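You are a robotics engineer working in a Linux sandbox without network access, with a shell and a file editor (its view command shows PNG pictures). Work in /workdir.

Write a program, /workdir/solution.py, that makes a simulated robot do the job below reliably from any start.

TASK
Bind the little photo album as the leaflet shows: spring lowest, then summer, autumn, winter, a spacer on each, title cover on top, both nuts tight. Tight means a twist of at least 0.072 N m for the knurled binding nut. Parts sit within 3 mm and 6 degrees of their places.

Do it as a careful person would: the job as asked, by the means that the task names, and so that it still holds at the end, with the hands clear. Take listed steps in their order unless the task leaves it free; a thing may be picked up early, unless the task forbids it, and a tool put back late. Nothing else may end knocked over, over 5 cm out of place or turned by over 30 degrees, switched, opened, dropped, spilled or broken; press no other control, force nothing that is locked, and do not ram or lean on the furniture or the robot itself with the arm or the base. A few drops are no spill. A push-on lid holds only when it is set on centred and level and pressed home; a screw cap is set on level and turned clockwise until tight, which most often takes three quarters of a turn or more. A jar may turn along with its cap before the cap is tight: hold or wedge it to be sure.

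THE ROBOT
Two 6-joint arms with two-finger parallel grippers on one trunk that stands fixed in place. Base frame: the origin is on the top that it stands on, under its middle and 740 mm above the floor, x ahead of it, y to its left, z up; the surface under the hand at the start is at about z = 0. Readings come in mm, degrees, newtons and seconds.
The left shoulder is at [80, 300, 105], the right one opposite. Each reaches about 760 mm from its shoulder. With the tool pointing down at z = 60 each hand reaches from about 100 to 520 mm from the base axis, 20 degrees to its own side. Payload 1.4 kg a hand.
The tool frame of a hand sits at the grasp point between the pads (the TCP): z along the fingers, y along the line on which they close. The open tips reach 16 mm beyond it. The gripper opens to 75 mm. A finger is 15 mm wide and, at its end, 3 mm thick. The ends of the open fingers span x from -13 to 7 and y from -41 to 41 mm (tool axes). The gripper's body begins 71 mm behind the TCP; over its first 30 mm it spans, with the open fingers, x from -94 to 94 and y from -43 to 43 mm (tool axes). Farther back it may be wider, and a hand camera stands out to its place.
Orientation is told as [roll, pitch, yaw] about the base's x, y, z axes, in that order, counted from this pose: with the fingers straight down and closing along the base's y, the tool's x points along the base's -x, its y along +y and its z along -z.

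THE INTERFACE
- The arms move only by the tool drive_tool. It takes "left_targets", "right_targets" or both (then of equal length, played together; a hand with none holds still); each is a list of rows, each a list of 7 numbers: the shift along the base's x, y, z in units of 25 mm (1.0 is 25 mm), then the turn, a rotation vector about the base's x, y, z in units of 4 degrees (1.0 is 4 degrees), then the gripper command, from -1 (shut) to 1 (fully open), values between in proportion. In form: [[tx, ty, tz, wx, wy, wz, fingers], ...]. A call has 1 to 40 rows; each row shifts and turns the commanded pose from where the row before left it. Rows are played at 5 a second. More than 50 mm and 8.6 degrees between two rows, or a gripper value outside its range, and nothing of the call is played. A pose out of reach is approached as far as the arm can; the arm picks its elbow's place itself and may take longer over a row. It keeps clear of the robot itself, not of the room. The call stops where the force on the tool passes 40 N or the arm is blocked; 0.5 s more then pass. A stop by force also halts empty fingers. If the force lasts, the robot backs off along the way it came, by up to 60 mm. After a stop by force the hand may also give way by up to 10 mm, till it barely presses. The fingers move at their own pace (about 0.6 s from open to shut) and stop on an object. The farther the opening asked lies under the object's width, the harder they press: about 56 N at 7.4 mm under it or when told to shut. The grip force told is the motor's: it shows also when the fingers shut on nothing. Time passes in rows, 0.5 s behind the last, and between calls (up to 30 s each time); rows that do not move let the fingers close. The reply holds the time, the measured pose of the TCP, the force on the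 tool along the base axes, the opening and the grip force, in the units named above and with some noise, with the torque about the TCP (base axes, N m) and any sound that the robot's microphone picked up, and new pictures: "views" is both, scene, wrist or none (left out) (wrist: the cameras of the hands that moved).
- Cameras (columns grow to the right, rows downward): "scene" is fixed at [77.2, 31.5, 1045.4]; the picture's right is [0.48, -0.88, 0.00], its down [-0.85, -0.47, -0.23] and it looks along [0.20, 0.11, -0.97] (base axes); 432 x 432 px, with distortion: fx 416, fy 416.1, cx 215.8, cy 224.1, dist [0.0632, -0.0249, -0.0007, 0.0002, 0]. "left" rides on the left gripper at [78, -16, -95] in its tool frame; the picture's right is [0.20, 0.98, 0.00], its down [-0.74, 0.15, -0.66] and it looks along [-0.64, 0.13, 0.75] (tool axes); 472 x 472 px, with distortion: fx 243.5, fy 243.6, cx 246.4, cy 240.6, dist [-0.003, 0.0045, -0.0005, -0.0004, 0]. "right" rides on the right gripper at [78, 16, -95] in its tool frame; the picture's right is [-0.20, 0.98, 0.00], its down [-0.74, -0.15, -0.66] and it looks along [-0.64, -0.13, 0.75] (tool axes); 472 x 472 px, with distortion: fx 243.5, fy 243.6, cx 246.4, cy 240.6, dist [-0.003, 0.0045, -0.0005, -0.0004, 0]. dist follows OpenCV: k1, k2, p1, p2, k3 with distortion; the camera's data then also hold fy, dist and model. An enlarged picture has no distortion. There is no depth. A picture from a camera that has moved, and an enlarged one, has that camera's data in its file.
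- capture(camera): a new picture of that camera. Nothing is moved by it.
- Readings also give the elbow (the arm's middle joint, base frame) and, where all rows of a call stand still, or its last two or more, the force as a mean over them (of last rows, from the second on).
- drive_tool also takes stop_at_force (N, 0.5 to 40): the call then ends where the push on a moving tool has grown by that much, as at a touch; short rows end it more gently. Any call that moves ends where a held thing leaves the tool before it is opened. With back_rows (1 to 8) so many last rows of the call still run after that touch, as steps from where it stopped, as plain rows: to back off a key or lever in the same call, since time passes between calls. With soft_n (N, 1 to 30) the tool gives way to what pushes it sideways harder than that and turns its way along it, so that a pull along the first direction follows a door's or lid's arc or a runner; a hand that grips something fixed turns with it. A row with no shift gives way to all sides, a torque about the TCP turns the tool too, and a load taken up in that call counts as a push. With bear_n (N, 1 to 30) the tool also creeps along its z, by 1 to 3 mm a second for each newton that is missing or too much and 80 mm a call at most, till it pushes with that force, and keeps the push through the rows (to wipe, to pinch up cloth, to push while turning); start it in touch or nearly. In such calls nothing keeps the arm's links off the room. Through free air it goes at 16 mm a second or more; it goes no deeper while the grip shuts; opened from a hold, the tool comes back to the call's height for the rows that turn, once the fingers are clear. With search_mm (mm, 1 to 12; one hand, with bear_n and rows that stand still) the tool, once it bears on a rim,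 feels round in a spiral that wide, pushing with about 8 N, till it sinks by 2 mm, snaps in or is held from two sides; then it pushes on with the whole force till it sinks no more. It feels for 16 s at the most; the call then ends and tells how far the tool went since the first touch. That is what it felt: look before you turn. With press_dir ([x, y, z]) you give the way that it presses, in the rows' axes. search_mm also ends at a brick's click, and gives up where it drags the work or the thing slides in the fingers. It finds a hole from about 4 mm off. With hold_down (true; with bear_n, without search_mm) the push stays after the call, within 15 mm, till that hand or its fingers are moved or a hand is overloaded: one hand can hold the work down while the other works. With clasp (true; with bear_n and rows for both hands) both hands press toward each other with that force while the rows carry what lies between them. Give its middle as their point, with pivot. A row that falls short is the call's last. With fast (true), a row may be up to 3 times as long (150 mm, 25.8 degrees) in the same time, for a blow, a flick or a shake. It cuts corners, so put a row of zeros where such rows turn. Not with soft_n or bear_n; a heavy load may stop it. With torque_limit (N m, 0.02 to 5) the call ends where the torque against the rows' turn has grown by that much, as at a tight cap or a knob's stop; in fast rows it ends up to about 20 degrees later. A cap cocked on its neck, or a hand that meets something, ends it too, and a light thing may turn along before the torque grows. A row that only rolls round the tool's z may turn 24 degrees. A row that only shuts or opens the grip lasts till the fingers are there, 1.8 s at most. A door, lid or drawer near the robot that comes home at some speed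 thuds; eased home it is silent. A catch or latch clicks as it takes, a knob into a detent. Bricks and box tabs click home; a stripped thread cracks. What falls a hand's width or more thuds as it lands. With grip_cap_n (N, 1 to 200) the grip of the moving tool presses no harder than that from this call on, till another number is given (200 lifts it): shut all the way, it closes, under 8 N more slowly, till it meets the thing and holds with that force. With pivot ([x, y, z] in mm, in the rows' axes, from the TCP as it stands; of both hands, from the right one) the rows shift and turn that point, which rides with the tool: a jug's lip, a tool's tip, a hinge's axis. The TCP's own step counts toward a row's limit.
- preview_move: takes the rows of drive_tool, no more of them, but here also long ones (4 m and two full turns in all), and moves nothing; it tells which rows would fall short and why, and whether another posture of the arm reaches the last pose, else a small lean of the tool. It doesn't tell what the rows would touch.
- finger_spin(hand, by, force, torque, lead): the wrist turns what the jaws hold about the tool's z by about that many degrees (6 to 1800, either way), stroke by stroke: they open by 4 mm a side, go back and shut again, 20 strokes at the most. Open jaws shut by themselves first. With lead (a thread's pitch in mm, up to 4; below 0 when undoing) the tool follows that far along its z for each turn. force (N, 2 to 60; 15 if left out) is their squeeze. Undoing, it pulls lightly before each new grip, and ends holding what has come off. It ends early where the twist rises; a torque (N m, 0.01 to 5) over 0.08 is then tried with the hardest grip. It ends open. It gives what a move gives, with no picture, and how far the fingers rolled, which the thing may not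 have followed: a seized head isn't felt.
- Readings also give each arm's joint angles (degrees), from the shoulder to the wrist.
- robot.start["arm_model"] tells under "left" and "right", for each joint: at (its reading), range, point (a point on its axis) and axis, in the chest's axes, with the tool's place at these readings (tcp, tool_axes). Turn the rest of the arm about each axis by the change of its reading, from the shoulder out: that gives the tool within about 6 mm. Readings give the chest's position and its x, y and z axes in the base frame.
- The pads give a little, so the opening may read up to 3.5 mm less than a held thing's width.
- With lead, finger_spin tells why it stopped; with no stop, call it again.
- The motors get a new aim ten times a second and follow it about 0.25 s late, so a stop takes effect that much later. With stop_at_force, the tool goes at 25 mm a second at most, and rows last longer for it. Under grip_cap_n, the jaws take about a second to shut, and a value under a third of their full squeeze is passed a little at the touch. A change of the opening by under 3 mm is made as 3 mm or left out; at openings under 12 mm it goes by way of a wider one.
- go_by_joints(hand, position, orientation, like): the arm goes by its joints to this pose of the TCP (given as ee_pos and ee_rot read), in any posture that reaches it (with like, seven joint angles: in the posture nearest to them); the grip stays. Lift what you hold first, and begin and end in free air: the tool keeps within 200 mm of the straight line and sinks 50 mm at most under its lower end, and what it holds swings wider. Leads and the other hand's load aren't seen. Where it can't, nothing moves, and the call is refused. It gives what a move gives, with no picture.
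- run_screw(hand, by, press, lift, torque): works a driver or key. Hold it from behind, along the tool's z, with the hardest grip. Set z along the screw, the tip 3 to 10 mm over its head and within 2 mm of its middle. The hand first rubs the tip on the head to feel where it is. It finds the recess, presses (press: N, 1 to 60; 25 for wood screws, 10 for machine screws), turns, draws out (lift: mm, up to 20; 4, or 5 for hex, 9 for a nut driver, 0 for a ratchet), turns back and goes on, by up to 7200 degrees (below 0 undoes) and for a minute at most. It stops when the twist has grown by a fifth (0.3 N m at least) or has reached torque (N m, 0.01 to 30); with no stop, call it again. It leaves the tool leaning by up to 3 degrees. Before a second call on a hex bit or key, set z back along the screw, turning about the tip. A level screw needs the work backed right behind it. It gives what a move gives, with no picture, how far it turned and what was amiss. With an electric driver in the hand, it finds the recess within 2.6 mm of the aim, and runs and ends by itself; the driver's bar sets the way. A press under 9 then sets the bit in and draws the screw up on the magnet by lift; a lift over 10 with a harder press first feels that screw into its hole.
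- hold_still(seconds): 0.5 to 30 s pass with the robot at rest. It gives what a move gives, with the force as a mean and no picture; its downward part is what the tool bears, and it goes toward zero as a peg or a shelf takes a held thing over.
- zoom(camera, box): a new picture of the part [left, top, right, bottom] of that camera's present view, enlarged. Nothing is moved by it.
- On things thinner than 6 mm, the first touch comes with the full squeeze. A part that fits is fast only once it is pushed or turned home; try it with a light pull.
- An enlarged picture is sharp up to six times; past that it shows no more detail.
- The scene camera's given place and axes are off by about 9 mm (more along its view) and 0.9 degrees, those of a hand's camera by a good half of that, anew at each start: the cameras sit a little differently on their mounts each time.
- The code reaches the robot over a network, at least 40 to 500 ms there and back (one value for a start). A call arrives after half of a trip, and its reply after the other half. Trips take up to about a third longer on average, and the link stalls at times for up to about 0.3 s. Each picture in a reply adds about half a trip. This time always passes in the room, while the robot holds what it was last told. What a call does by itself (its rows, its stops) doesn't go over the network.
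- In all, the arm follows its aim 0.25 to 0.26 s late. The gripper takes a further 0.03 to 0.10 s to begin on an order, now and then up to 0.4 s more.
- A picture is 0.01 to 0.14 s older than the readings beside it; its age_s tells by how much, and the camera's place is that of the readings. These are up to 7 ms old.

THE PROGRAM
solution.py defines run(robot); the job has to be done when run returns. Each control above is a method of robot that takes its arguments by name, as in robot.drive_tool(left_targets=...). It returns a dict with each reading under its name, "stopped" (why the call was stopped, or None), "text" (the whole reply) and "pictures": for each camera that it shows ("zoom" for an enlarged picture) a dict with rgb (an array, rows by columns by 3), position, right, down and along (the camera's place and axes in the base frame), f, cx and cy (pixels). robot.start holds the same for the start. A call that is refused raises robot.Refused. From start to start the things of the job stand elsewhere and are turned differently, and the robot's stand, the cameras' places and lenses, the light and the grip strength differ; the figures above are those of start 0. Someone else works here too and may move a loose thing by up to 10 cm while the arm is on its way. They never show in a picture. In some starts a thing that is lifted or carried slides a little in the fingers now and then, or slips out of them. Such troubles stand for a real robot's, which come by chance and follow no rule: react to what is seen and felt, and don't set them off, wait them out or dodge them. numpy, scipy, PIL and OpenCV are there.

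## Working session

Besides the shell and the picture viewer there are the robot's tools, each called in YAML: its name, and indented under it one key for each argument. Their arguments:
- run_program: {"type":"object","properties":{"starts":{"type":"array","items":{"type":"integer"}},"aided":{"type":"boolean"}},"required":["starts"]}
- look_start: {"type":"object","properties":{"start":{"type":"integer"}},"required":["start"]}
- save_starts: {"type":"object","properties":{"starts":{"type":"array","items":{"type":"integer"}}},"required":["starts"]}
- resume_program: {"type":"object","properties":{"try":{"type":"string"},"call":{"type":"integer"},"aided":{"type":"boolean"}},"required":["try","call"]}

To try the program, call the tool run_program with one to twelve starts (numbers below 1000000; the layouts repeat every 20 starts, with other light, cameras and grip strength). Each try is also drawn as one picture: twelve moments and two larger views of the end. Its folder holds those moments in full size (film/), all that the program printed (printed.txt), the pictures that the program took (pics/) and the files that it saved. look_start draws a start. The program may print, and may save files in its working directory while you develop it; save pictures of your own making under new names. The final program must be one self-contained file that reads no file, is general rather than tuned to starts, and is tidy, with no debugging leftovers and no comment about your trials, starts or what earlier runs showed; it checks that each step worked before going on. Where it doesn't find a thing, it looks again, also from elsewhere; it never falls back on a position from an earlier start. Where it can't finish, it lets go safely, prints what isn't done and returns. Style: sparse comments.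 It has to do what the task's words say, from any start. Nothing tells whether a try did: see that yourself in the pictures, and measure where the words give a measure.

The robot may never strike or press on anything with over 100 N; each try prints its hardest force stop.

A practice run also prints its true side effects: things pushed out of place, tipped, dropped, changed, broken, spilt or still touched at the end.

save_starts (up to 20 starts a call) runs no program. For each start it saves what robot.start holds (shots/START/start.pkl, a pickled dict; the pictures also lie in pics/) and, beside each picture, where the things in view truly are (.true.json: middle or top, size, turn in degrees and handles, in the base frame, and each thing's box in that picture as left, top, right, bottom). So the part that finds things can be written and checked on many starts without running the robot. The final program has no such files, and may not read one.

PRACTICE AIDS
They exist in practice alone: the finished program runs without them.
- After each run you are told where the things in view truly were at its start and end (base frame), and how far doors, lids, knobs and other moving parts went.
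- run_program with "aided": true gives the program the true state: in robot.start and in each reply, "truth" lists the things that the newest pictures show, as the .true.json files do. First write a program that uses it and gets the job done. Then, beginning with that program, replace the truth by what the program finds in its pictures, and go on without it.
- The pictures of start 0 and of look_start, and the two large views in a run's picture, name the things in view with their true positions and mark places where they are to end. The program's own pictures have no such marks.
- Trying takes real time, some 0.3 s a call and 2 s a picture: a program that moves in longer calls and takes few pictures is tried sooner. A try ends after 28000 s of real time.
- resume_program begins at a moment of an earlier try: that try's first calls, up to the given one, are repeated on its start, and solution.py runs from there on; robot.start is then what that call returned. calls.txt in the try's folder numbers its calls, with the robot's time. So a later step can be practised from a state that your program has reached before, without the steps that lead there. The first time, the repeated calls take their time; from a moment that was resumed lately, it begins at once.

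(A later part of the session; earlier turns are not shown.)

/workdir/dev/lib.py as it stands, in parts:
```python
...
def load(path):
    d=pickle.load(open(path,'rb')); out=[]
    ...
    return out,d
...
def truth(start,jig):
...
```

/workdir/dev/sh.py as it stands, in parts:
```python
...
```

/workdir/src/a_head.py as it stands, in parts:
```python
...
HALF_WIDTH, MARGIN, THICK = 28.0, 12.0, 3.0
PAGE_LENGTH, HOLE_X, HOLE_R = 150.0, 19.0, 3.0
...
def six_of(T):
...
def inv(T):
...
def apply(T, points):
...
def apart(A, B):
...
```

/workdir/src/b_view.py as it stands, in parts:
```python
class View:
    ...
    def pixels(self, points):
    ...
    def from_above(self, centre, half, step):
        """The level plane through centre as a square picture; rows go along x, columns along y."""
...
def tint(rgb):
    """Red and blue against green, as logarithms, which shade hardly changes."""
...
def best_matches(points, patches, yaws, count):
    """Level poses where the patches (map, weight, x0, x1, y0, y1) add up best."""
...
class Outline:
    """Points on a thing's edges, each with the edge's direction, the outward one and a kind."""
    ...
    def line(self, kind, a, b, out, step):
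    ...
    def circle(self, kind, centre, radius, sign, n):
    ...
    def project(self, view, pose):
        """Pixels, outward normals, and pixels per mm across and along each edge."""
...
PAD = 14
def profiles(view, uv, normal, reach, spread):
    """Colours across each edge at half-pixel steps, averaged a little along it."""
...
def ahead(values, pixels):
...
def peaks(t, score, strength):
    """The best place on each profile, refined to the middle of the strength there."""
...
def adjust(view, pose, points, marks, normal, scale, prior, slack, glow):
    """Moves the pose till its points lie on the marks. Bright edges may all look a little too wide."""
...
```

```bash
cd /workdir; cat > src/d_parts.py <<'E'
TINTS = {"spring": (-0.24, -0.52), "summer": (0.18, -0.95), "autumn": (0.45, -0.63), "winter": (-0.22, 0.14),
         "title": (0.72, -0.1), "spacer": (0.08, -0.2)}
RIM, HOLE = range(2)


def coloured(rgb, kind):
    gaps = ((tint(rgb)[..., None, :] - np.array(list(TINTS.values()))) ** 2).sum(-1)
    return gaps.argmin(-1) == list(TINTS).index(kind)


def far_end(kind):
    return -MARGIN if kind == "spacer" else MARGIN - PAGE_LENGTH


def corners(kind, grow=0.0):
    x, ys = HALF_WIDTH + grow, (far_end(kind) - grow, MARGIN + grow)
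    return np.array(list(itertools.product((-x, x), ys, (2, -THICK))))


def part_outline(kind):
    o, end = Outline(), far_end(kind)
    for s in (1, -1):
        o.line(RIM, (s * HALF_WIDTH, MARGIN - 2, 0), (s * HALF_WIDTH, max(end + 2, -40), 0), (s, 0, 0), 1.5)
        if end < -40:
            o.line(RIM, (s * HALF_WIDTH, -40, 0), (s * HALF_WIDTH, end + 2, 0), (s, 0, 0), 4)
        o.circle(HOLE, (s * HOLE_X, 0, 0), HOLE_R, -1, 16)
    o.line(RIM, (-26, MARGIN, 0), (26, MARGIN, 0), (0, 1, 0), 2)
    o.line(RIM, (-26, end, 0), (26, end, 0), (0, -1, 0), 2 if end > -40 else 4)
    return o


OUTLINES = {kind: part_outline(kind) for kind in TINTS}


def fit_part(view, kind, guess, slack, error_mm=3.0):
    """A part's pose from the edges of its top face, and the share of them that fit."""
    o, pose = OUTLINES[kind], guess
    scale = view.f[0] / apart(view.pose, guess)
    last = 1.5 * max(1, 0.7 * view.zoom)
    for reach in np.geomspace(max(error_mm * scale, last), last, 5):
        uv, normal, across, along = o.project(view, pose)
        t, rgb, free = profiles(view, uv, normal, reach, np.where(o.kind == HOLE, 0.25, 0.4) * along)
        logs, own = np.log(rgb + 12), coloured(rgb, kind)
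        near = max(1, 0.75 * view.zoom)
        contrast = np.linalg.norm(ahead(logs, -near) - ahead(logs, near), axis=2)
        brightening = ahead(own, near + 1) & (ahead(logs, near) > ahead(logs, -near))[..., 1]
        score = np.minimum(contrast, 0.5) * ahead(own, -near - 0.5) * (1 - 0.15 * t / reach)
        score *= np.where(brightening, 0.5 * (kind == "spacer"), 1) * (ahead(free, -3) & ahead(free, 3))
        offset, best = peaks(t, score, np.linalg.norm(ahead(rgb, -near) - ahead(rgb, near), axis=2))
        ok = best > 0.12
        if ok.sum() < 25:
            return guess, 0.0
        # Where a side face shows, its lower edge is easily taken for the upper one.
        wall = ((view.pixels(apply(pose, o.points - [0, 0, THICK])) - uv) * normal).sum(1)
        noise = max(reach / 2.5, 0.4 * last) * np.where(wall > 0.3, 1.8, 1)
        at = np.searchsorted(t, offset)
        rows = np.arange(len(at))
        glow = np.sign(rgb[rows, at - 4].sum(1) - rgb[rows, at + 4].sum(1)) * max(1, 0.6 * view.zoom)
        marks = uv + offset[:, None] * normal
        pose, error = adjust(view, pose, o.points[ok], marks[ok], normal[ok], noise[ok], guess, slack, glow[ok])
    good = np.zeros(len(ok), bool)
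    good[ok] = np.abs(error) < np.maximum(0.5 * last, 0.3 * scale) + np.clip(wall[ok], 0, 1)
    shown = free[:, PAD - 4:4 - PAD].all(1)
    view.marks = marks[good]  #D
    view.bad = marks[ok & ~good]  #D
    shares = [(good & group).sum() / max((shown & group).sum(), least) for group, least in
              ((o.kind == HOLE, 24), ((o.kind == RIM) & (o.out[:, 0] != 0), 10),
               ((o.kind == RIM) & (o.out[:, 1] != 0), 20))]
    view.info = np.round(shares, 2), round(float(np.median(np.abs(error))), 2)  #D
    return pose, float(np.prod(shares) ** (1 / 3))


def spot_parts(view, kind, centre, half):
    """Rough poses of parts of this kind round the centre, best first."""
    points, rgb, seen = view.from_above(centre, half, 1.5)
    own, pale = ((2.0 * coloured(rgb, name) - 1) * seen for name in (kind, "spacer"))
    light = np.log(rgb.mean(2) + 10)
    closed = cv2.morphologyEx(light, cv2.MORPH_CLOSE, np.ones((7, 7), np.uint8))
    dark = np.clip(2 * (closed - light), 0, 1) * seen
    patches = [(dark, 0.8, x - 1.8, x + 1.8, -1.8, 1.8) for x in (-HOLE_X, HOLE_X)]
    patches += [(dark, -1, -13, 13, -8, 8), (own, 1, -26, 26, -10, 10)]
    if kind == "spacer":
        patches += [(own, -0.25, -26, 26, y, y + 5) for y in (16, -21)]
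        patches += [(own, -0.15, x, x + 5, -10, 10) for x in (32, -37)]
    elif kind == "title":
        patches += [(own, 0.4, -25, 25, -40, -14), (pale, 0.4, -14, 14, -66, -50)]
    else:
        patches += [(own, 0.2, x, x + 12, -58, -14) for x in (12, -24)] + [(pale, 0.4, -6, 6, -56, -22)]
    found = best_matches(points, patches, np.arange(-180, 180, 6) if kind != "spacer" else np.arange(-90, 90, 6), 6)
    return [(score, pose) for score, pose in found if score > 1.8]
E
cat > dev/tp.py <<'E'
from lib import *
import time
ims=[];lab=[]
for s in (0,2,4,5):
    V,d=load(f'runs/006_start{s}/log.pkl'); jig=d['jig']; T=truth(s,jig)
    for v in V:
        if getattr(v,'tag','')!='survey' and v.n not in (1,3): continue
        sg=1 if v.side=='left' else -1
        for kind in TINTS:
            t0=time.time()
            c=spot_parts(v,kind,apply(jig,(30,-63+(sg*280 if hasattr(v,'tag') else 0),20)),200); t1=time.time()
            for sc,g in c:
                p,q=fit_part(v,kind,g,np.array([3,3,0.7,0.5,0.5,4]))
                e=min([six_of(inv(t)@p) for n,t,_ in T if n==kind],key=lambda e:np.linalg.norm(e[:3]))
                print(s,v.n,kind,round(float(sc),2),round(q,2),v.info if q else '',e, 'FALSE' if np.linalg.norm(e[:3])>8 else '', round(t1-t0,1))
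E
python3 dev/tp.py
```

```text
0 1 winter 2.11 0.16 (array([0.41, 0.06, 0.15]), 0.79) [  -1.16 -350.43    0.06   -0.02    0.09  126.52] FALSE 0.6
0 1 winter 2.09 0.19 (array([0.19, 0.14, 0.24]), 0.95) [ -35.9  -403.15   -0.15    0.16   -0.07  128.47] FALSE 0.6
0 1 winter 2.03 0.0  [ -25.03 -293.22    0.      0.      0.    132.84] FALSE 0.6
0 1 winter 2.02 0.0  [ -40.05 -392.77    0.      0.      0.     36.84] FALSE 0.6
0 1 winter 2.01 0.1 (array([0.28, 0.08, 0.05]), 0.79) [ -26.56 -284.     -0.04    0.18    0.05   34.56] FALSE 0.6
0 1 winter 1.99 0.1 (array([0.28, 0.07, 0.05]), 1.0) [ -28.87 -349.98    0.09   -0.12    0.04  127.4 ] FALSE 0.6
0 1 spacer 3.12 1.0 (array([1., 1., 1.]), 0.15) [ 1.67  1.77  0.08  0.   -0.1   0.29]  0.4
0 1 spacer 3.09 1.0 (array([1., 1., 1.]), 0.1) [ 1.16  2.3   0.04 -0.06 -0.18  0.04]  0.4
0 1 spacer 2.99 0.9 (array([1.  , 0.73, 1.  ]), 0.18) [ 2.09  1.05  0.35 -0.11 -0.14  0.29]  0.4
0 1 spacer 2.69 1.05 (array([1.14, 1.  , 1.02]), 0.14) [ 2.73 -0.14  0.07 -0.14 -0.    0.27]  0.4
0 1 spacer 2.22 0.15 (array([0.38, 0.23, 0.04]), 1.4) [-126.24  -28.96   -0.15    0.04    0.12  -41.12] FALSE 0.4
0 1 spacer 2.09 0.11 (array([0.38, 0.04, 0.1 ]), 1.24) [-12.63   6.37   0.04   0.02  -0.01  32.48] FALSE 0.4
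0 3 winter 2.19 0.14 (array([0.5 , 0.1 , 0.05]), 0.8) [ -50.08 -149.24   -0.05   -0.1     0.11    2.76] FALSE 0.6
0 3 winter 2.18 0.2 (array([0.28, 0.34, 0.08]), 0.96) [ -29.81 -294.34    0.12    0.21   -0.1    32.56] FALSE 0.6
0 3 winter 2.09 0.22 (array([0.25, 0.18, 0.23]), 0.78) [ -15.55 -301.93   -0.12   -0.11    0.03 -101.32] FALSE 0.6
0 3 winter 2.03 0.15 (array([0.41, 0.03, 0.31]), 0.82) [ -33.68 -352.36    0.07    0.02   -0.03   40.79] FALSE 0.6
0 3 winter 2.02 0.36 (array([0.54, 0.1 , 0.9 ]), 0.23) [ -50.03 -148.96    0.25    0.     -1.2   178.81] FALSE 0.6
0 3 winter 2.0 0.22 (array([0.31, 0.07, 0.46]), 0.99) [ -32.13 -310.56    0.02   -0.02    0.01  136.78] FALSE 0.6
0 3 title 2.31 0.61 (array([0.69, 0.6 , 0.56]), 0.49) [ -14.09 -287.33   -0.36    0.04    0.23   -7.07] FALSE 0.6
0 3 title 2.16 0.31 (array([0.62, 0.2 , 0.23]), 0.71) [ -13.93 -286.93   -0.3     0.41    0.02  172.77] FALSE 0.6
0 3 spacer 3.01 1.01 (array([1.  , 1.04, 1.  ]), 0.06) [ 1.48 -7.27 -0.03  0.01  0.08 -0.31]  0.4
0 3 spacer 2.89 1.04 (array([1.08, 1.  , 1.04]), 0.09) [ 1.51 -7.42 -0.02  0.04  0.01 -0.49]  0.4
0 3 spacer 2.34 1.03 (array([1.04, 1.06, 1.  ]), 0.09) [ 1.37 -7.29 -0.11 -0.04  0.26 -0.21]  0.4
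0 3 spacer 2.3 0.26 (array([0.31, 0.31, 0.19]), 1.48) [-126.9    19.18    0.12   -0.03   -0.09  -36.66] FALSE 0.4
0 3 spacer 2.13 0.0  [-12.94 -12.05   0.12  -0.03   0.01 -30.69] FALSE 0.4
0 3 spacer 1.94 0.32 (array([0.19, 0.21, 0.85]), 0.13) [-10.73  -7.47   0.24   0.07   0.06  -0.2 ] FALSE 0.4
0 13 summer 3.37 0.92 (array([1.  , 0.82, 0.95]), 0.09) [-0.29  2.61  0.06  0.21 -0.17 -0.69]  0.6
0 13 summer 2.57 0.0  [ -0.24   2.62   0.06  -0.06   0.   179.73]  0.6
0 13 summer 1.97 0.2 (array([0.25, 0.2 , 0.15]), 1.44) [-12.56  -1.01   0.22  -0.04  -0.12  19.2 ] FALSE 0.6
0 13 winter 3.38 0.92 (array([1.  , 0.98, 0.79]), 0.14) [-0.82  2.58  0.06  0.19  0.03 -0.45]  0.6
0 13 winter 2.58 0.0  [ -0.55   2.54  -0.08   0.22  -0.01 179.66]  0.6
0 13 winter 2.47 0.26 (array([0.5 , 0.05, 0.69]), 0.47) [-32.69 -75.73   0.58  -0.69  -0.78  89.71] FALSE 0.6
0 13 winter 2.43 0.18 (array([0.38, 0.13, 0.13]), 1.35) [-13.29  -3.61   0.19  -0.07  -0.13  19.31] FALSE 0.6
0 13 winter 2.39 0.39 (array([0.53, 0.22, 0.51]), 0.45) [-32.44 -37.1   -0.02  -0.05   0.1   89.79] FALSE 0.6
0 13 winter 2.38 0.25 (array([0.88, 0.12, 0.15]), 0.76) [-25.23 -15.51  -0.1    0.25   0.03  72.16] FALSE 0.6
0 13 title 3.37 1.0 (array([1., 1., 1.]), 0.14) [-1.    2.38  0.48 -0.16 -0.27 -0.48]  0.6
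0 13 title 2.57 0.63 (array([1.  , 0.29, 0.87]), 0.22) [ -0.86   2.32   0.02   0.05  -0.28 179.51]  0.6
0 13 title 2.4 0.45 (array([0.12, 0.74, 1.  ]), 0.14) [ 15.32 -14.24   0.4    0.1    0.39 -90.18] FALSE 0.6
0 13 title 2.33 0.29 (array([0.84, 0.11, 0.27]), 0.76) [   3.76   -8.49   -0.25   -0.35   -0.11 -142.2 ] FALSE 0.6
0 13 title 2.33 0.0  [ -1.18 -20.21   0.38  -0.33   0.14 179.5 ] FALSE 0.6
0 13 title 2.24 0.18 (array([0.78, 0.04, 0.23]), 0.95) [ -4.49  -8.79   0.19  -0.03   0.02 143.3 ] FALSE 0.6
0 13 spacer 2.65 0.96 (array([0.88, 1.  , 1.  ]), 0.1) [-1.77  3.5  -0.24  0.14  0.14  0.12]  0.4
0 13 spacer 2.19 0.0  [-15.45   9.94   0.04   0.01   0.01  26.4 ] FALSE 0.4
0 13 spacer 2.19 0.5 (array([0.53, 0.58, 0.4 ]), 0.51) [-37.18 162.96  -0.28  -0.14  -0.02 -81.58] FALSE 0.4
0 13 spacer 2.08 0.43 (array([0.41, 0.19, 1.02]), 0.09) [-128.87  171.82    0.16    0.05    0.    -83.11] FALSE 0.4
0 13 spacer 2.07 0.26 (array([0.41, 0.15, 0.27]), 1.57) [-44.28 218.89   0.08  -0.04   0.   -74.61] FALSE 0.4
0 13 spacer 2.02 0.19 (array([0.28, 0.19, 0.13]), 0.58) [-53.24 150.41   0.01   0.03   0.04  -6.52] FALSE 0.4
0 27 spring 3.36 0.99 (array([0.97, 1.01, 1.  ]), 0.08) [ 0.38 -1.26 -1.93 -0.19  0.09 -0.31]  0.6
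0 27 spring 2.56 0.0  [ -0.16  -2.16  -0.56   0.75   0.03 179.78]  0.6
0 27 spring 2.11 0.12 (array([0.5 , 0.07, 0.05]), 0.9) [-15.46 -61.45  -0.02  -0.05   0.   145.32] FALSE 0.6
0 27 spring 1.94 0.09 (array([0.06, 0.13, 0.08]), 1.24) [-11.72  -7.58   0.07  -0.04   0.07  15.02] FALSE 0.6
0 27 autumn 3.33 0.92 (array([0.91, 0.99, 0.87]), 0.12) [-0.97 -1.11 -0.79 -0.25 -0.11 -0.41]  0.6
0 27 autumn 2.53 0.0  [ -1.33  -2.18  -0.12   0.2   -0.16 178.84]  0.6
0 27 autumn 2.21 0.21 (array([0.22, 0.21, 0.21]), 1.12) [-12.85  -7.11  -0.01  -0.08   0.07  16.46] FALSE 0.6
0 27 autumn 2.03 0.22 (array([0.66, 0.09, 0.18]), 0.73) [-25.94 -19.68  -0.11  -0.04   0.1   70.53] FALSE 0.6
0 27 autumn 1.94 0.19 (array([0.34, 0.18, 0.1 ]), 1.4) [-12.25 -65.76   0.04   0.01  -0.02 162.11] FALSE 0.6
0 27 autumn 1.9 0.19 (array([0.38, 0.75, 0.03]), 0.11) [  -1.75  -71.81   -0.08   -0.1     0.04 -179.96] FALSE 0.6
0 27 spacer 2.28 1.0 (array([1., 1., 1.]), 0.15) [-1.45 -3.69 -0.08  0.19  0.28  0.24]  0.4
0 27 spacer 2.21 0.22 (array([0.47, 0.23, 0.1 ]), 1.46) [-10.01  -3.72   0.09  -0.02   0.    51.49] FALSE 0.4
0 27 spacer 2.11 0.0  [ -97.81 -183.41    0.      0.      0.     85.84] FALSE 0.4
0 27 spacer 2.06 0.2 (array([0.38, 0.08, 0.27]), 1.1) [-14.72 -13.86  -0.01  -0.07  -0.   -16.68] FALSE 0.4
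0 27 spacer 1.97 0.24 (array([0.44, 0.19, 0.17]), 1.29) [ 5.51 -3.77  0.06 -0.03  0.05 52.91]  0.4
0 27 spacer 1.92 0.12 (array([0.28, 0.12, 0.06]), 0.59) [ -97.58 -184.84   -0.04   -0.01    0.    -90.17] FALSE 0.4
2 1 winter 2.06 0.0  [  56.15 -294.1     0.27   -0.03   -0.04  124.41] FALSE 0.6
2 1 winter 1.89 0.21 (array([0.16, 0.32, 0.19]), 0.58) [  70.17 -274.82   -0.47    0.08   -0.25   90.6 ] FALSE 0.6
2 1 spacer 2.59 0.97 (array([0.97, 0.96, 0.98]), 0.16) [27.18 -1.    0.15 -0.16 -0.62  0.8 ] FALSE 0.4
2 1 spacer 2.34 0.98 (array([0.91, 1.05, 1.  ]), 0.15) [27.98 -3.53  0.18 -0.21 -0.46  0.1 ] FALSE 0.4
2 1 spacer 2.23 0.44 (array([0.62, 0.46, 0.29]), 0.82) [ 32.16   8.88   0.06  -0.04   0.01 -33.85] FALSE 0.4
2 1 spacer 1.98 0.36 (array([0.53, 0.23, 0.37]), 1.0) [24.82  6.31  0.1  -0.02 -0.03 32.54] FALSE 0.4
2 1 spacer 1.96 0.26 (array([0.44, 0.12, 0.37]), 1.02) [22.98 10.1  -0.14 -0.01 -0.05 37.15] FALSE 0.4
2 3 winter 2.5 0.0  [  31.59 -400.36    0.03   -0.04    0.03   93.07] FALSE 0.6
2 3 winter 2.45 0.2 (array([0.34, 0.13, 0.19]), 0.98) [  23.34 -292.94    0.35   -0.34    0.3   126.07] FALSE 0.6
2 3 winter 2.41 0.0  [  20.52 -348.29    0.09   -0.16    0.09  126.69] FALSE 0.6
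2 3 winter 2.3 0.0  [  16.88 -405.87   -0.25    0.08    0.03  130.04] FALSE 0.6
2 3 winter 2.22 0.1 (array([0.38, 0.11, 0.03]), 0.94) [  34.27 -345.52    0.36   -0.46    0.3    93.27] FALSE 0.6
2 3 winter 2.21 0.19 (array([0.22, 0.29, 0.1 ]), 0.69) [  33.78 -347.62   -0.26    0.34   -0.12  -90.63] FALSE 0.6
2 3 title 2.33 0.42 (array([0.38, 0.29, 0.66]), 0.26) [  36.82 -284.01   -0.01   -0.02    0.1    -3.92] FALSE 0.6
2 3 title 2.01 0.29 (array([0.41, 0.25, 0.23]), 0.73) [  39.15 -286.1     0.33   -0.43    0.12  172.2 ] FALSE 0.6
2 3 spacer 3.04 0.96 (array([1.  , 0.88, 1.  ]), 0.1) [-7.97 -3.69 -0.06 -0.11  0.43  0.15] FALSE 0.3
2 3 spacer 2.91 1.0 (array([1., 1., 1.]), 0.07) [-7.25 -4.26  0.16 -0.22  0.19  0.6 ] FALSE 0.3
2 3 spacer 2.75 1.0 (array([1., 1., 1.]), 0.1) [-6.07 -5.49  0.05 -0.28 -0.03  1.34] FALSE 0.3
2 3 spacer 2.2 0.14 (array([0.38, 0.08, 0.1 ]), 1.34) [-117.4     9.05   -0.12    0.04    0.07    7.49] FALSE 0.3
2 3 spacer 2.17 0.35 (array([0.56, 0.35, 0.21]), 0.98) [ -2.5    4.36  -0.05   0.01   0.09 -32.77]  0.3
2 3 spacer 2.16 0.98 (array([0.94, 1.  , 1.  ]), 0.1) [-5.07 -7.28  0.07 -0.37 -0.05  1.55] FALSE 0.3
2 15 summer 3.38 0.84 (array([1.  , 0.83, 0.72]), 0.08) [-3.31  1.8  -0.08  0.21  0.11 -0.01]  0.5
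2 15 summer 2.52 0.0  [  -3.33    1.76    0.01   -0.24   -0.01 -179.76]  0.5
2 15 summer 2.25 0.2 (array([0.31, 0.21, 0.13]), 1.38) [-16.22   7.13   0.06   0.04   0.05  23.97] FALSE 0.5
2 15 summer 2.21 0.27 (array([0.22, 0.33, 0.26]), 1.18) [-14.04  -4.66   0.11   0.    -0.07  18.09] FALSE 0.5
2 15 summer 2.02 0.32 (array([0.69, 0.12, 0.38]), 0.48) [-27.58 -15.92   0.01   0.09   0.    71.7 ] FALSE 0.5
2 15 summer 1.95 0.12 (array([0.34, 0.22, 0.03]), 1.27) [-16.83 -59.49   0.14   0.05   0.06 154.72] FALSE 0.5
2 15 autumn 1.89 0.0  [-252.46  568.01    0.      0.      0.     95.72] FALSE 0.5
2 15 winter 3.39 0.97 (array([1.  , 0.99, 0.92]), 0.05) [-1.75  1.07 -0.59  0.44  0.37  0.33]  0.5
2 15 winter 2.73 0.26 (array([0.66, 0.16, 0.18]), 1.31) [-14.89   8.88  -0.01   0.01  -0.08  19.25] FALSE 0.5
2 15 winter 2.67 0.0  [  -2.01    1.11   -0.25   -0.61    0.05 -179.99]  0.5
2 15 winter 2.63 0.0  [-15.21 -63.4    0.13  -0.13   0.09 157.33] FALSE 0.5
2 15 winter 2.54 0.19 (array([0.84, 0.08, 0.1 ]), 0.5) [-26.59 -16.73  -0.08   0.11   0.03  71.6 ] FALSE 0.5
2 15 winter 2.48 0.0  [ -18.41    3.12   -0.03    0.      0.   -140.25] FALSE 0.5
2 15 title 3.39 0.99 (array([1.  , 0.97, 1.  ]), 0.07) [-1.29  0.34 -0.57  0.49  0.3   0.3 ]  0.6
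2 15 title 2.53 0.12 (array([0.34, 0.1 , 0.05]), 1.51) [  9.51  -4.7    0.03  -0.02   0.06 -67.9 ] FALSE 0.6
2 15 title 2.41 0.24 (array([0.81, 0.07, 0.23]), 0.76) [ -3.13  -7.7    0.03  -0.01   0.04 155.18] FALSE 0.6
2 15 title 2.3 0.08 (array([0.53, 0.04, 0.03]), 1.0) [ -5.56  -0.23   0.06  -0.11  -0.04 -50.99]  0.6
2 15 title 2.27 0.36 (array([0.09, 0.53, 0.96]), 0.13) [ 13.89 -15.57   0.6   -0.57  -0.23 -90.24] FALSE 0.6
2 15 title 2.13 0.0  [  -1.55  -21.89   -0.19   -0.3    -0.12 -179.88] FALSE 0.6
2 15 spacer 2.38 0.89 (array([0.78, 0.92, 0.98]), 0.11) [-3.81  4.64 -0.1  -0.02  0.16  0.09]  0.4
2 15 spacer 2.28 0.58 (array([0.41, 0.58, 0.85]), 0.18) [-179.66  185.09   -0.31   -0.12    0.19  -86.12] FALSE 0.4
2 15 spacer 2.14 0.63 (array([0.47, 0.58, 0.92]), 0.46) [-179.24  165.31    0.12   -0.09   -0.06  -86.21] FALSE 0.4
2 15 spacer 2.13 0.29 (array([0.38, 0.23, 0.29]), 1.02) [-12.26   5.81   0.35   0.12   0.14 -56.59] FALSE 0.4
2 15 spacer 2.1 0.44 (array([0.59, 0.31, 0.46]), 1.2) [ -9.32 217.85  -0.    -0.06   0.13 -87.08] FALSE 0.4
2 15 spacer 2.03 0.27 (array([0.25, 0.19, 0.4 ]), 1.16) [-16.     6.25   0.14   0.06  -0.09  61.01] FALSE 0.4
2 16 summer 3.36 0.87 (array([1.  , 0.93, 0.72]), 0.11) [-0.42  1.5  -0.25  0.34 -0.01  0.2 ]  0.6
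2 16 summer 2.07 0.0  [  -0.58    1.47   -0.01    0.05    0.05 -179.69]  0.6
2 16 summer 2.06 0.15 (array([0.09, 0.17, 0.21]), 1.68) [-11.23  -5.33   0.08  -0.02  -0.06  18.4 ] FALSE 0.6
2 16 summer 1.82 0.16 (array([0.72, 0.05, 0.1 ]), 0.44) [-25.1  -16.76  -0.     0.05  -0.03  72.57] FALSE 0.6
2 16 autumn 1.87 0.0  [ -95.65  580.81   -0.03    0.      0.   -103.22] FALSE 0.6
2 16 winter 3.39 1.0 (array([1., 1., 1.]), 0.07) [ 0.34  0.83 -0.85  0.51  0.23  0.38]  0.6
2 16 winter 2.76 0.0  [   0.18    0.89   -0.45   -0.58   -0.05 -179.63]  0.6
2 16 winter 2.48 0.18 (array([0.62, 0.08, 0.13]), 0.43) [-24.47 -17.27  -0.11   0.22   0.08  72.7 ] FALSE 0.6
2 16 winter 2.4 0.0  [ -24.65  -17.24   -0.03   -0.01    0.   -107.75] FALSE 0.6
2 16 winter 2.37 0.19 (array([0.5 , 0.11, 0.13]), 0.94) [ 12.21   6.66  -0.11   0.15  -0.09 -18.26] FALSE 0.6
2 16 winter 2.33 0.31 (array([0.19, 0.24, 0.68]), 0.35) [-28.24 -38.52  -0.04   0.04   0.03  89.98] FALSE 0.6
2 16 spacer 2.33 0.51 (array([0.75, 0.38, 0.45]), 0.72) [-2.13 11.17  0.07  0.01 -0.02 24.34] FALSE 0.4
2 16 spacer 2.31 0.28 (array([0.5 , 0.33, 0.13]), 1.49) [ -5.61   3.78   0.17   0.     0.01 -50.74]  0.4
2 16 spacer 1.96 0.14 (array([0.47, 0.04, 0.15]), 1.45) [-91.77 215.3   -0.06  -0.01   0.02 -75.8 ] FALSE 0.4
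2 16 spacer 1.96 0.0  [-1.66  5.86  0.02 -0.   -0.02 63.28]  0.4
2 16 spacer 1.95 0.15 (array([0.53, 0.15, 0.04]), 1.81) [ -7.67 216.52  -0.13   0.04   0.08 -90.53] FALSE 0.4
2 16 spacer 1.94 0.17 (array([0.25, 0.19, 0.1 ]), 1.14) [-97.1  160.19  -0.06   0.03   0.04 -49.3 ] FALSE 0.4
2 30 spring 3.35 0.89 (array([1.  , 0.93, 0.77]), 0.09) [-2.21 -4.14 -0.32 -0.05  0.12  0.32]  0.6
2 30 spring 2.57 0.19 (array([0.47, 0.2 , 0.08]), 1.11) [-16.75 -70.01  -0.     0.17  -0.01 155.49] FALSE 0.6
2 30 spring 2.55 0.0  [  -2.33   -4.22   -0.12   -0.28   -0.08 -179.95]  0.6
2 30 spring 2.23 0.24 (array([0.25, 0.26, 0.21]), 1.29) [-13.93 -11.5   -0.     0.15   0.01  23.05] FALSE 0.6
2 30 spring 2.23 0.13 (array([0.41, 0.2 , 0.03]), 1.22) [-14.74   3.19   0.03  -0.02  -0.03  23.8 ] FALSE 0.6
2 30 spring 2.06 0.25 (array([0.69, 0.07, 0.35]), 0.42) [-26.9  -22.11   0.08   0.03   0.05  71.67] FALSE 0.6
2 30 autumn 2.26 0.99 (array([1.  , 1.  , 0.97]), 0.15) [-3.83 -3.43 -0.07 -0.17 -0.   -0.03]  0.6
2 30 autumn 2.08 0.0  [ -3.86  -3.45  -0.07   0.19   0.03 179.91]  0.6
2 30 autumn 2.06 0.29 (array([0.73, 0.09, 0.38]), 0.54) [-28.29 -21.35   0.04   0.05   0.06  71.68] FALSE 0.6
2 30 autumn 2.03 0.32 (array([0.38, 0.27, 0.31]), 0.84) [-21.87  -2.28  -0.     0.03   0.21  45.45] FALSE 0.6
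2 30 autumn 1.84 0.0  [-238.69  -81.5     0.02    0.01    0.06  176.62] FALSE 0.6
2 30 winter 1.88 0.24 (array([0.25, 0.14, 0.36]), 0.36) [   8.71 -453.95    0.06    0.17   -0.08   -3.23] FALSE 0.6
2 30 winter 1.82 0.0  [   7.79 -458.96    0.     -0.     -0.   -162.28] FALSE 0.6
2 31 spring 3.38 0.9 (array([1.  , 1.01, 0.71]), 0.09) [ 0.27 -2.25 -0.23 -0.54  0.33 -0.01]  0.6
2 31 spring 2.64 0.0  [   0.36   -2.03   -0.4    -0.59   -0.04 -179.81]  0.6
2 31 spring 1.97 0.12 (array([0.16, 0.1 , 0.11]), 1.6) [-12.79  -9.56   0.03  -0.01  -0.04  24.58] FALSE 0.6
2 31 spring 1.83 0.1 (array([0.29, 0.09, 0.04]), 1.48) [-12.42   5.19  -0.04   0.1   -0.04  23.32] FALSE 0.6
2 31 autumn 3.34 0.87 (array([1.  , 0.85, 0.77]), 0.13) [-0.59 -1.37  0.12 -0.33 -0.05 -0.04]  0.6
2 31 autumn 2.54 0.0  [  -0.5    -1.31   -0.05   -0.06   -0.13 -179.7 ]  0.6
2 31 autumn 2.19 0.19 (array([0.25, 0.23, 0.13]), 1.56) [-12.45  -8.67   0.13   0.05  -0.11  23.56] FALSE 0.6
2 31 autumn 2.17 0.12 (array([0.34, 0.19, 0.03]), 1.33) [-13.53   6.2    0.07  -0.06  -0.04  22.83] FALSE 0.6
2 31 autumn 1.93 0.21 (array([0.69, 0.08, 0.18]), 0.73) [-24.92 -18.94  -0.07   0.04   0.09  71.39] FALSE 0.6
2 31 autumn 1.8 0.15 (array([0.44, 0.15, 0.05]), 1.23) [-14.59 -65.16  -0.19   0.18  -0.05 155.91] FALSE 0.6
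< truncated lines 150-196 >
...ter 2.37 0.0  [ 37.47  -1.03   0.     0.     0.   168.5 ] FALSE 0.6
4 13 winter 2.35 0.25 (array([0.75, 0.04, 0.46]), 0.48) [-29.91 -75.23   0.41  -0.64  -0.78  90.51] FALSE 0.6
4 13 winter 2.31 0.31 (array([0.72, 0.23, 0.18]), 0.9) [-23.78 -13.05  -0.13  -0.18   0.2   71.38] FALSE 0.6
4 13 winter 2.22 0.49 (array([0.41, 0.53, 0.54]), 0.12) [ -29.21 -116.6     0.28   -0.49   -0.58   90.13] FALSE 0.6
4 13 title 3.38 0.97 (array([1.  , 0.92, 1.  ]), 0.12) [ 0.83  3.29  0.69  0.63 -0.15  0.25]  0.6
4 13 title 2.58 0.45 (array([0.28, 0.5 , 0.64]), 0.12) [ 16.89 -12.63   0.24   0.38   0.02 -90.09] FALSE 0.6
4 13 title 2.58 0.49 (array([1.  , 0.18, 0.67]), 0.18) [   0.89    3.56    0.28    0.1     0.17 -179.61]  0.6
4 13 title 2.23 0.23 (array([0.78, 0.06, 0.25]), 0.81) [   5.09   -7.05   -0.11   -0.12   -0.04 -142.73] FALSE 0.6
4 13 title 2.21 0.18 (array([0.66, 0.12, 0.08]), 0.77) [ -4.17  -8.43  -0.05  -0.03  -0.03 -41.69] FALSE 0.6
4 13 title 2.19 0.23 (array([0.78, 0.07, 0.23]), 0.61) [ -4.    -7.93  -0.08  -0.13   0.04 139.84] FALSE 0.6
4 13 spacer 2.32 0.52 (array([0.53, 0.62, 0.44]), 0.78) [-90.09 154.65  -0.21  -0.13  -0.08 -67.29] FALSE 0.4
4 13 spacer 2.19 0.16 (array([0.56, 0.04, 0.19]), 1.25) [-97.92 144.28  -0.06  -0.02   0.   -25.13] FALSE 0.4
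4 13 spacer 2.14 0.58 (array([0.31, 0.62, 1.  ]), 0.29) [-178.98  136.28   -0.08    0.03    0.14  -69.76] FALSE 0.4
4 13 spacer 2.11 0.34 (array([0.44, 0.19, 0.48]), 1.1) [-25.69 234.81  -0.05  -0.2   -0.07 -63.31] FALSE 0.4
4 13 spacer 2.08 0.44 (array([0.56, 0.54, 0.29]), 0.94) [-110.22  209.46    0.32   -0.01    0.08  -59.51] FALSE 0.4
4 13 spacer 2.04 0.42 (array([0.62, 0.12, 1.  ]), 0.33) [-184.06  150.1    -0.19   -0.04    0.06  -69.78] FALSE 0.4
4 14 summer 3.37 0.74 (array([1.  , 0.95, 0.44]), 0.12) [ 0.73  2.41  0.77  0.03 -0.53 -0.19]  0.6
4 14 summer 2.57 0.23 (array([1.  , 0.24, 0.05]), 0.16) [   1.29    2.7     0.19    0.52   -0.03 -179.86]  0.6
4 14 summer 2.05 0.19 (array([0.31, 0.14, 0.15]), 1.64) [-10.23  -0.87   0.25   0.02  -0.12  16.68] FALSE 0.6
4 14 summer 1.81 0.11 (array([0.31, 0.08, 0.05]), 1.3) [-13.58 -57.94   0.05  -0.06   0.03 149.4 ] FALSE 0.6
4 14 winter 3.39 1.0 (array([1., 1., 1.]), 0.1) [ 0.96  2.43  0.53  0.12 -0.16  0.03]  0.6
4 14 winter 2.59 0.26 (array([1.  , 0.28, 0.06]), 0.13) [   1.23    2.56   -0.1    -0.06    0.04 -179.66]  0.6
4 14 winter 2.57 0.21 (array([0.75, 0.12, 0.1 ]), 0.75) [-23.39 -15.52  -0.16   0.01   0.08  72.47] FALSE 0.6
4 14 winter 2.35 0.11 (array([0.12, 0.15, 0.08]), 1.39) [-11.7   -4.26  -0.01   0.06  -0.    19.13] FALSE 0.6
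4 14 winter 2.31 0.0  [ 38.01  -3.91  -0.06   0.12  -0.   159.61] FALSE 0.6
4 14 winter 2.27 0.0  [-12.11 -58.87   0.01   0.01   0.   151.1 ] FALSE 0.6
4 14 spacer 2.74 1.0 (array([1., 1., 1.]), 0.11) [ 0.63  2.44 -0.19  0.24 -0.12  0.07]  0.4
4 14 spacer 2.25 0.38 (array([0.47, 0.69, 0.17]), 0.75) [-88.44 153.11  -0.21  -0.02  -0.04 -70.71] FALSE 0.4
4 14 spacer 2.16 0.18 (array([0.22, 0.15, 0.18]), 1.29) [-4.93  2.57  0.07 -0.03 -0.   47.52]  0.4
4 14 spacer 2.15 0.16 (array([0.25, 0.12, 0.15]), 0.75) [ -6.84   3.8    0.04  -0.04  -0.05 -44.39]  0.4
4 14 spacer 2.05 0.16 (array([0.47, 0.15, 0.06]), 1.54) [-108.51  202.93    0.06    0.01    0.01  -64.02] FALSE 0.4
4 14 spacer 2.04 0.16 (array([0.44, 0.08, 0.12]), 1.13) [-97.79 145.49  -0.03  -0.03   0.   -25.06] FALSE 0.4
4 28 spring 3.39 0.81 (array([1.  , 0.84, 0.64]), 0.06) [-5.   -3.9  -0.44 -0.15  0.35  0.48]  0.5
4 28 spring 2.48 0.0  [  -5.19   -3.8    -0.1    -0.4    -0.01 -179.48]  0.5
4 28 spring 2.39 0.26 (array([0.59, 0.18, 0.15]), 1.25) [-18.04 -64.3    0.02   0.05  -0.06 155.67] FALSE 0.5
4 28 spring 2.27 0.19 (array([0.22, 0.29, 0.1 ]), 1.02) [-17.4   -9.22   0.11  -0.11   0.06  20.25] FALSE 0.5
4 28 spring 2.12 0.28 (array([0.59, 0.18, 0.21]), 1.08) [-18.29 -82.39   0.07   0.09  -0.08 155.62] FALSE 0.5
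4 28 spring 2.03 0.31 (array([0.72, 0.15, 0.28]), 0.76) [-29.27 -22.     0.07   0.14  -0.03  71.56] FALSE 0.5
4 28 autumn 2.99 0.86 (array([0.88, 0.95, 0.77]), 0.09) [-6.86 -4.93 -0.18 -0.19  0.07  0.32] FALSE 0.5
4 28 autumn 2.21 0.25 (array([0.88, 0.48, 0.04]), 0.28) [  -7.18   -4.8     0.01   -0.21    0.03 -178.62] FALSE 0.5
4 28 autumn 2.18 0.32 (array([0.25, 0.39, 0.34]), 1.04) [-18.08 -10.36   0.33  -0.01   0.07  16.6 ] FALSE 0.5
4 28 autumn 2.08 0.41 (array([0.56, 0.27, 0.46]), 0.9) [-30.31 -21.21   0.17   0.09  -0.05  69.81] FALSE 0.5
4 28 autumn 1.88 0.37 (array([0.47, 0.32, 0.35]), 1.34) [-19.33 -63.95   0.13   0.02   0.08 155.17] FALSE 0.5
4 28 winter 1.85 0.0  [ -67.87 -468.23    0.      0.      0.    -83.5 ] FALSE 0.5
4 28 winter 1.84 0.0  [ -84.98 -462.43    0.      0.      0.     36.5 ] FALSE 0.5
4 28 winter 1.84 0.09 (array([0.25, 0.04, 0.08]), 1.33) [-154.2  -640.67    0.05    0.01   -0.1    17.11] FALSE 0.5
4 28 winter 1.8 0.0  [ -90.95 -445.43   -0.13    0.03    0.03   -6.61] FALSE 0.5
4 28 spacer 2.15 0.24 (array([0.38, 0.08, 0.46]), 1.06) [ -85.76 -159.1     0.11   -0.03    0.    -86.33] FALSE 0.4
4 29 spring 3.37 0.87 (array([1.  , 1.  , 0.67]), 0.11) [-1.7  -2.55 -1.03  0.02  0.64  0.53]  0.6
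4 29 spring 2.47 0.0  [  -1.93   -2.63   -0.53   -0.89   -0.05 -179.36]  0.6
4 29 spring 2.1 0.13 (array([0.47, 0.06, 0.08]), 1.18) [-16.49 -63.18  -0.02   0.05  -0.04 147.69] FALSE 0.6
4 29 spring 2.08 0.08 (array([0.03, 0.19, 0.08]), 1.0) [-11.34 -15.39   0.01   0.02  -0.01  18.4 ] FALSE 0.6
4 29 spring 2.02 0.15 (array([0.62, 0.07, 0.08]), 0.61) [-26.47 -20.96  -0.03   0.04  -0.04  71.96] FALSE 0.6
4 29 autumn 3.37 0.84 (array([1.  , 0.9 , 0.67]), 0.11) [-2.95 -3.81 -0.42  0.01  0.22  0.62]  0.6
4 29 autumn 2.6 0.0  [  -3.17   -4.02   -0.15   -0.42   -0.06 -179.39]  0.6
4 29 autumn 2.21 0.2 (array([0.22, 0.19, 0.18]), 1.07) [-15.05  -7.52  -0.03   0.04   0.08  17.16] FALSE 0.6
4 29 autumn 1.98 0.21 (array([0.69, 0.09, 0.15]), 0.67) [-27.49 -22.28   0.01   0.08  -0.02  72.1 ] FALSE 0.6
4 29 autumn 1.84 0.2 (array([0.38, 0.19, 0.11]), 1.26) [-17.01 -63.67   0.04   0.09   0.04 153.66] FALSE 0.6
4 29 winter 1.84 0.0  [ -77.67 -462.85    0.02   -0.04   -0.05   38.96] FALSE 0.6
4 29 spacer 2.09 0.09 (array([0.38, 0.04, 0.06]), 0.66) [ -86.01 -160.38   -0.03   -0.03   -0.01  -87.3 ] FALSE 0.4
4 29 spacer 2.08 0.0  [-14.79 -16.17  -0.02  -0.07  -0.05 -13.66] FALSE 0.4
5 1 winter 2.12 0.07 (array([0.06, 0.16, 0.04]), 1.58) [  82.14 -320.03    0.2     0.01    0.11  140.93] FALSE 0.6
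5 1 winter 1.9 0.26 (array([0.38, 0.41, 0.12]), 0.22) [  81.74 -298.05   -0.17   -0.11   -0.06   89.49] FALSE 0.6
5 1 winter 1.89 0.0  [  75.67 -331.94    0.01   -0.01   -0.04  148.3 ] FALSE 0.6
5 1 winter 1.85 0.31 (array([0.21, 0.96, 0.15]), 0.19) [ 118.13 -240.6    -0.16    0.06    0.09   88.49] FALSE 0.6
5 1 winter 1.84 0.0  [  79.26 -315.3    -0.41    0.07    0.15  -44.05] FALSE 0.6
5 1 winter 1.83 0.07 (array([0.06, 0.06, 0.1 ]), 1.69) [ 125.31 -321.36    0.05   -0.     -0.07 -143.95] FALSE 0.6
5 1 spacer 2.2 0.26 (array([0.5 , 0.12, 0.31]), 1.35) [59.98 28.26 -0.06 -0.05 -0.03 37.76] FALSE 0.4
5 1 spacer 2.18 0.28 (array([0.5 , 0.16, 0.27]), 1.33) [ 40.27 -15.69   0.38   0.07   0.04  26.05] FALSE 0.4
5 1 spacer 2.18 0.54 (array([0.88, 0.62, 0.29]), 0.8) [ 54.78 -16.23   0.12  -0.04  -0.08  29.88] FALSE 0.4
5 1 spacer 2.09 0.0  [ 45.06 -24.75  -0.05   0.03   0.06  27.24] FALSE 0.4
5 1 spacer 1.9 0.0  [ 36.47 -25.1   -0.37  -0.     0.05 -61.6 ] FALSE 0.4
5 1 spacer 1.88 0.34 (array([0.62, 0.3 , 0.2 ]), 1.23) [ 79.47  26.59   0.14  -0.01  -0.04 -42.29] FALSE 0.4
5 3 autumn 2.22 0.73 (array([1.17, 0.33, 1.  ]), 0.21) [ 0.7   7.23 -0.03 -0.11 -0.05  0.21]  0.6
5 3 autumn 2.05 0.19 (array([1.12, 0.14, 0.04]), 0.4) [  0.79   6.25   0.01   0.03   0.04 179.54]  0.6
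5 3 autumn 1.97 0.0  [  3.53  14.57  -0.     0.25  -0.02 151.24] FALSE 0.6
5 3 winter 2.27 0.15 (array([0.5 , 0.25, 0.03]), 0.97) [  28.85 -400.47   -0.03    0.31    0.03  138.12] FALSE 0.6
5 3 winter 2.19 0.23 (array([0.5 , 0.15, 0.15]), 0.71) [  29.04 -343.23    0.03    0.06   -0.06  137.54] FALSE 0.6
5 3 winter 2.14 0.23 (array([0.47, 0.08, 0.31]), 0.76) [  23.73 -289.5    -0.08   -0.     -0.1   137.4 ] FALSE 0.6
5 3 winter 2.14 0.19 (array([0.38, 0.21, 0.08]), 1.09) [  72.07 -343.57   -0.12    0.01    0.05  -41.6 ] FALSE 0.6
5 3 winter 2.14 0.14 (array([0.31, 0.08, 0.1 ]), 0.87) [  43.52 -335.42    0.24   -0.44    0.03  110.24] FALSE 0.6
5 3 winter 2.14 0.22 (array([0.38, 0.08, 0.35]), 0.7) [  43.35 -288.86    0.05   -0.18   -0.12  137.3 ] FALSE 0.6
5 3 spacer 3.09 1.0 (array([1., 1., 1.]), 0.1) [ 0.55  4.19 -0.59  0.07  0.11  0.28]  0.4
5 3 spacer 3.02 0.93 (array([0.81, 1.  , 1.  ]), 0.21) [-0.27  4.92  0.13  0.   -0.02  0.08]  0.4
5 3 spacer 2.99 1.0 (array([1., 1., 1.]), 0.16) [ 0.98  4.97 -0.26 -0.1   0.36 -0.46]  0.4
5 3 spacer 2.63 1.0 (array([1., 1., 1.]), 0.13) [ 1.23  5.37  0.06 -0.18  0.08 -0.02]  0.4
5 3 spacer 2.28 0.2 (array([0.5 , 0.27, 0.06]), 1.46) [-124.74  -20.03    0.04    0.02   -0.03  -39.32] FALSE 0.4
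5 3 spacer 2.15 0.43 (array([0.69, 0.31, 0.38]), 0.67) [-0.42 12.81  0.19 -0.06 -0.13 23.67] FALSE 0.4
5 15 summer 2.19 0.72 (array([0.67, 0.81, 0.69]), 0.1) [-3.18  0.83 -0.1   0.14 -0.33 -0.8 ]  0.6
5 15 summer 2.09 0.29 (array([0.69, 0.12, 0.31]), 0.98) [-28.74 -16.27   0.1   -0.     0.13  66.75] FALSE 0.6
5 15 summer 2.06 0.32 (array([0.33, 0.34, 0.28]), 1.21) [-15.76  -1.87   0.23   0.08   0.08  18.97] FALSE 0.6
5 15 winter 3.31 0.96 (array([1.  , 1.  , 0.87]), 0.09) [-2.17  0.7  -0.28  0.46 -0.2  -0.  ]  0.6
5 15 winter 2.76 0.29 (array([0.62, 0.21, 0.18]), 1.22) [-16.13 -75.53  -0.04  -0.07   0.04  14.43] FALSE 0.6
5 15 winter 2.73 0.25 (array([0.5 , 0.29, 0.1 ]), 1.13) [-15.05 -68.57   0.18  -0.22   0.03 159.61] FALSE 0.6
5 15 winter 2.6 0.33 (array([0.5 , 0.3 , 0.23]), 1.22) [-18.69   8.25  -0.08   0.1    0.08  22.65] FALSE 0.6
5 15 winter 2.56 0.0  [ -2.4    0.78   0.01   0.03   0.03 179.98]  0.6
5 15 winter 2.55 0.24 (array([0.84, 0.09, 0.18]), 1.32) [-28.45 -16.64   0.13  -0.13  -0.14  67.28] FALSE 0.6
5 15 title 3.38 1.0 (array([1., 1., 1.]), 0.09) [-1.92  0.39 -0.08  0.26 -0.08 -0.32]  0.6
5 15 title 2.58 0.59 (array([1.  , 0.27, 0.79]), 0.14) [ -1.97  -0.03   0.05   0.14  -0.   179.82]  0.6
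5 15 title 2.33 0.18 (array([0.22, 0.07, 0.38]), 0.23) [-14.   -31.55   0.01  -0.     0.01 178.32] FALSE 0.6
5 15 title 2.25 0.31 (array([0.09, 0.48, 0.67]), 0.18) [ 13.12 -15.8    0.94  -0.14   0.11 -90.65] FALSE 0.6
5 15 title 2.22 0.17 (array([0.25, 0.19, 0.1 ]), 1.17) [-12.75  -7.37   0.08   0.02  -0.06   8.16] FALSE 0.6
5 15 title 2.22 0.19 (array([0.75, 0.09, 0.1 ]), 0.65) [ -5.42 -10.88  -0.06   0.16   0.01 143.78] FALSE 0.6
5 15 spacer 1.88 0.57 (array([0.56, 0.62, 0.54]), 0.46) [-145.09  197.65   -0.01   -0.2    -0.13   87.02] FALSE 0.4
5 15 spacer 1.86 0.34 (array([0.62, 0.08, 0.79]), 0.65) [ 30.2  209.01  -0.11   0.18   0.22  87.12] FALSE 0.4
5 15 spacer 1.81 0.27 (array([0.44, 0.23, 0.19]), 0.63) [-67.44 163.2   -0.04  -0.04   0.06  52.86] FALSE 0.4
5 16 summer 3.39 0.82 (array([1.  , 0.82, 0.67]), 0.07) [-1.09  1.97 -0.12  0.16 -0.11 -0.66]  0.6
5 16 summer 2.59 0.0  [ -1.19   2.12  -0.03   0.05   0.01 179.79]  0.6
5 16 summer 2.19 0.22 (array([0.25, 0.23, 0.18]), 1.26) [-12.43  -3.11   0.1   -0.06  -0.03  17.67] FALSE 0.6
5 16 summer 2.0 0.19 (array([0.59, 0.08, 0.15]), 1.1) [-27.45 -15.13  -0.04   0.01   0.08  65.91] FALSE 0.6
5 16 summer 1.95 0.11 (array([0.34, 0.13, 0.03]), 1.35) [-14.53   8.76   0.04  -0.01  -0.01  25.13] FALSE 0.6
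5 16 winter 3.33 0.97 (array([1.  , 1.  , 0.92]), 0.13) [-0.34  2.02 -0.79  0.56 -0.02 -0.09]  0.6
5 16 winter 2.69 0.15 (array([0.56, 0.12, 0.05]), 1.04) [-14.67 -61.93  -0.16   0.21  -0.11 157.45] FALSE 0.6
5 16 winter 2.58 0.14 (array([0.31, 0.17, 0.05]), 1.13) [-16.59 -75.17  -0.27  -0.06   0.26  14.87] FALSE 0.6
5 16 winter 2.49 0.26 (array([1.  , 0.28, 0.06]), 0.21) [ -0.73   1.8   -0.16   0.44  -0.02 179.7 ]  0.6
5 16 winter 2.46 0.14 (array([0.47, 0.11, 0.05]), 1.27) [-15.01 -78.1   -0.15   0.19  -0.26 160.38] FALSE 0.6
5 16 winter 2.44 0.28 (array([0.5 , 0.21, 0.21]), 1.01) [-16.02   6.71  -0.03   0.11  -0.01  30.62] FALSE 0.6
5 16 title 1.88 0.87 (array([0.67, 1.  , 1.  ]), 0.09) [-0.87  1.69 -0.06  0.05  0.08 -0.32]  0.6
5 16 spacer 2.57 0.99 (array([1.  , 0.96, 1.  ]), 0.12) [-2.46  4.87 -0.14 -0.14  0.36 -0.01]  0.4
5 16 spacer 2.06 0.18 (array([0.34, 0.12, 0.15]), 1.4) [-15.14  15.9   -0.03   0.03  -0.06  15.19] FALSE 0.4
5 16 spacer 1.98 0.65 (array([0.47, 0.54, 1.1 ]), 0.23) [-141.88  195.17    0.06   -0.04   -0.03   86.82] FALSE 0.4
5 16 spacer 1.91 0.0  [-70.34 188.51   0.     0.     0.   -40.01] FALSE 0.4
5 16 spacer 1.9 0.35 (array([0.5 , 0.35, 0.25]), 0.76) [  0.86  15.01  -0.04  -0.01   0.01 -32.65] FALSE 0.4
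5 16 spacer 1.82 0.31 (array([0.25, 0.12, 1.08]), 0.28) [-142.74  180.19    0.19   -0.07    0.09   86.68] FALSE 0.4
5 30 spring 3.38 0.97 (array([1.  , 1.  , 0.92]), 0.1) [-1.23 -3.41 -0.96 -0.07  0.25 -0.08]  0.6
5 30 spring 2.66 0.0  [ -1.46  -3.29  -0.49   0.85   0.07 179.88]  0.6
5 30 spring 2.0 0.11 (array([0.06, 0.17, 0.13]), 1.13) [-12.88  -9.64  -0.05   0.15  -0.01  21.27] FALSE 0.6
5 30 spring 1.98 0.09 (array([0.12, 0.1 , 0.06]), 1.68) [-11.4    6.62   0.06  -0.06   0.01  14.7 ] FALSE 0.6
5 30 spring 1.97 0.1 (array([0.47, 0.08, 0.03]), 1.02) [-15.66 -63.6    0.07  -0.06   0.01 141.71] FALSE 0.6
5 30 spring 1.88 0.14 (array([0.62, 0.05, 0.08]), 0.35) [-26.36 -21.26  -0.04   0.03   0.03  71.62] FALSE 0.6
5 30 autumn 3.33 0.93 (array([1.  , 0.89, 0.9 ]), 0.11) [-3.09 -4.1   0.54 -0.48  0.2  -0.44]  0.6
5 30 autumn 2.52 0.0  [ -2.53  -3.83  -0.05   0.17   0.09 179.83]  0.6
5 30 autumn 2.15 0.19 (array([0.19, 0.22, 0.18]), 1.17) [-14.52  -8.25  -0.06   0.12  -0.03  20.55] FALSE 0.6
5 30 autumn 2.13 0.12 (array([0.31, 0.2 , 0.03]), 1.3) [-14.81   4.8    0.01   0.05  -0.08  19.37] FALSE 0.6
5 30 autumn 1.99 0.19 (array([0.38, 0.73, 0.03]), 0.1) [  -2.55  -74.65   -0.1    -0.01   -0.18 -179.95] FALSE 0.6
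5 30 autumn 1.87 0.22 (array([0.72, 0.08, 0.18]), 0.62) [-27.11 -21.72  -0.01   0.02   0.06  71.18] FALSE 0.6
5 30 winter 1.96 0.0  [  29.24 -469.58    0.      0.      0.     52.99] FALSE 0.6
5 30 winter 1.89 0.0  [  29.24 -469.58    0.      0.      0.   -127.01] FALSE 0.6
5 30 winter 1.87 0.08 (array([0.28, 0.05, 0.04]), 0.86) [  77.29 -466.56    0.05   -0.01   -0.   -132.79] FALSE 0.6
5 30 winter 1.87 0.0  [  54.78 -468.86    0.      0.      0.    136.99] FALSE 0.6
5 30 spacer 2.8 1.0 (array([1., 1., 1.]), 0.09) [-1.32 -4.22 -0.29 -0.1   0.34 -0.2 ]  0.4
5 30 spacer 2.23 0.0  [-79.41 -65.73   0.     0.     0.    79.99] FALSE 0.4
5 30 spacer 2.21 0.14 (array([0.28, 0.12, 0.08]), 1.03) [  9.87 -67.22   0.01   0.06  -0.01 -78.15] FALSE 0.4
5 30 spacer 2.2 0.13 (array([0.22, 0.08, 0.13]), 1.46) [-4.59 -5.72 -0.05 -0.02  0.08 45.13]  0.4
5 30 spacer 2.18 0.0  [  1.7  -67.1   -0.13  -0.01   0.02  77.67] FALSE 0.4
5 30 spacer 2.17 0.16 (array([0.38, 0.12, 0.1 ]), 1.49) [-17.46 -66.6    0.13  -0.01  -0.01 -76.18] FALSE 0.4
```

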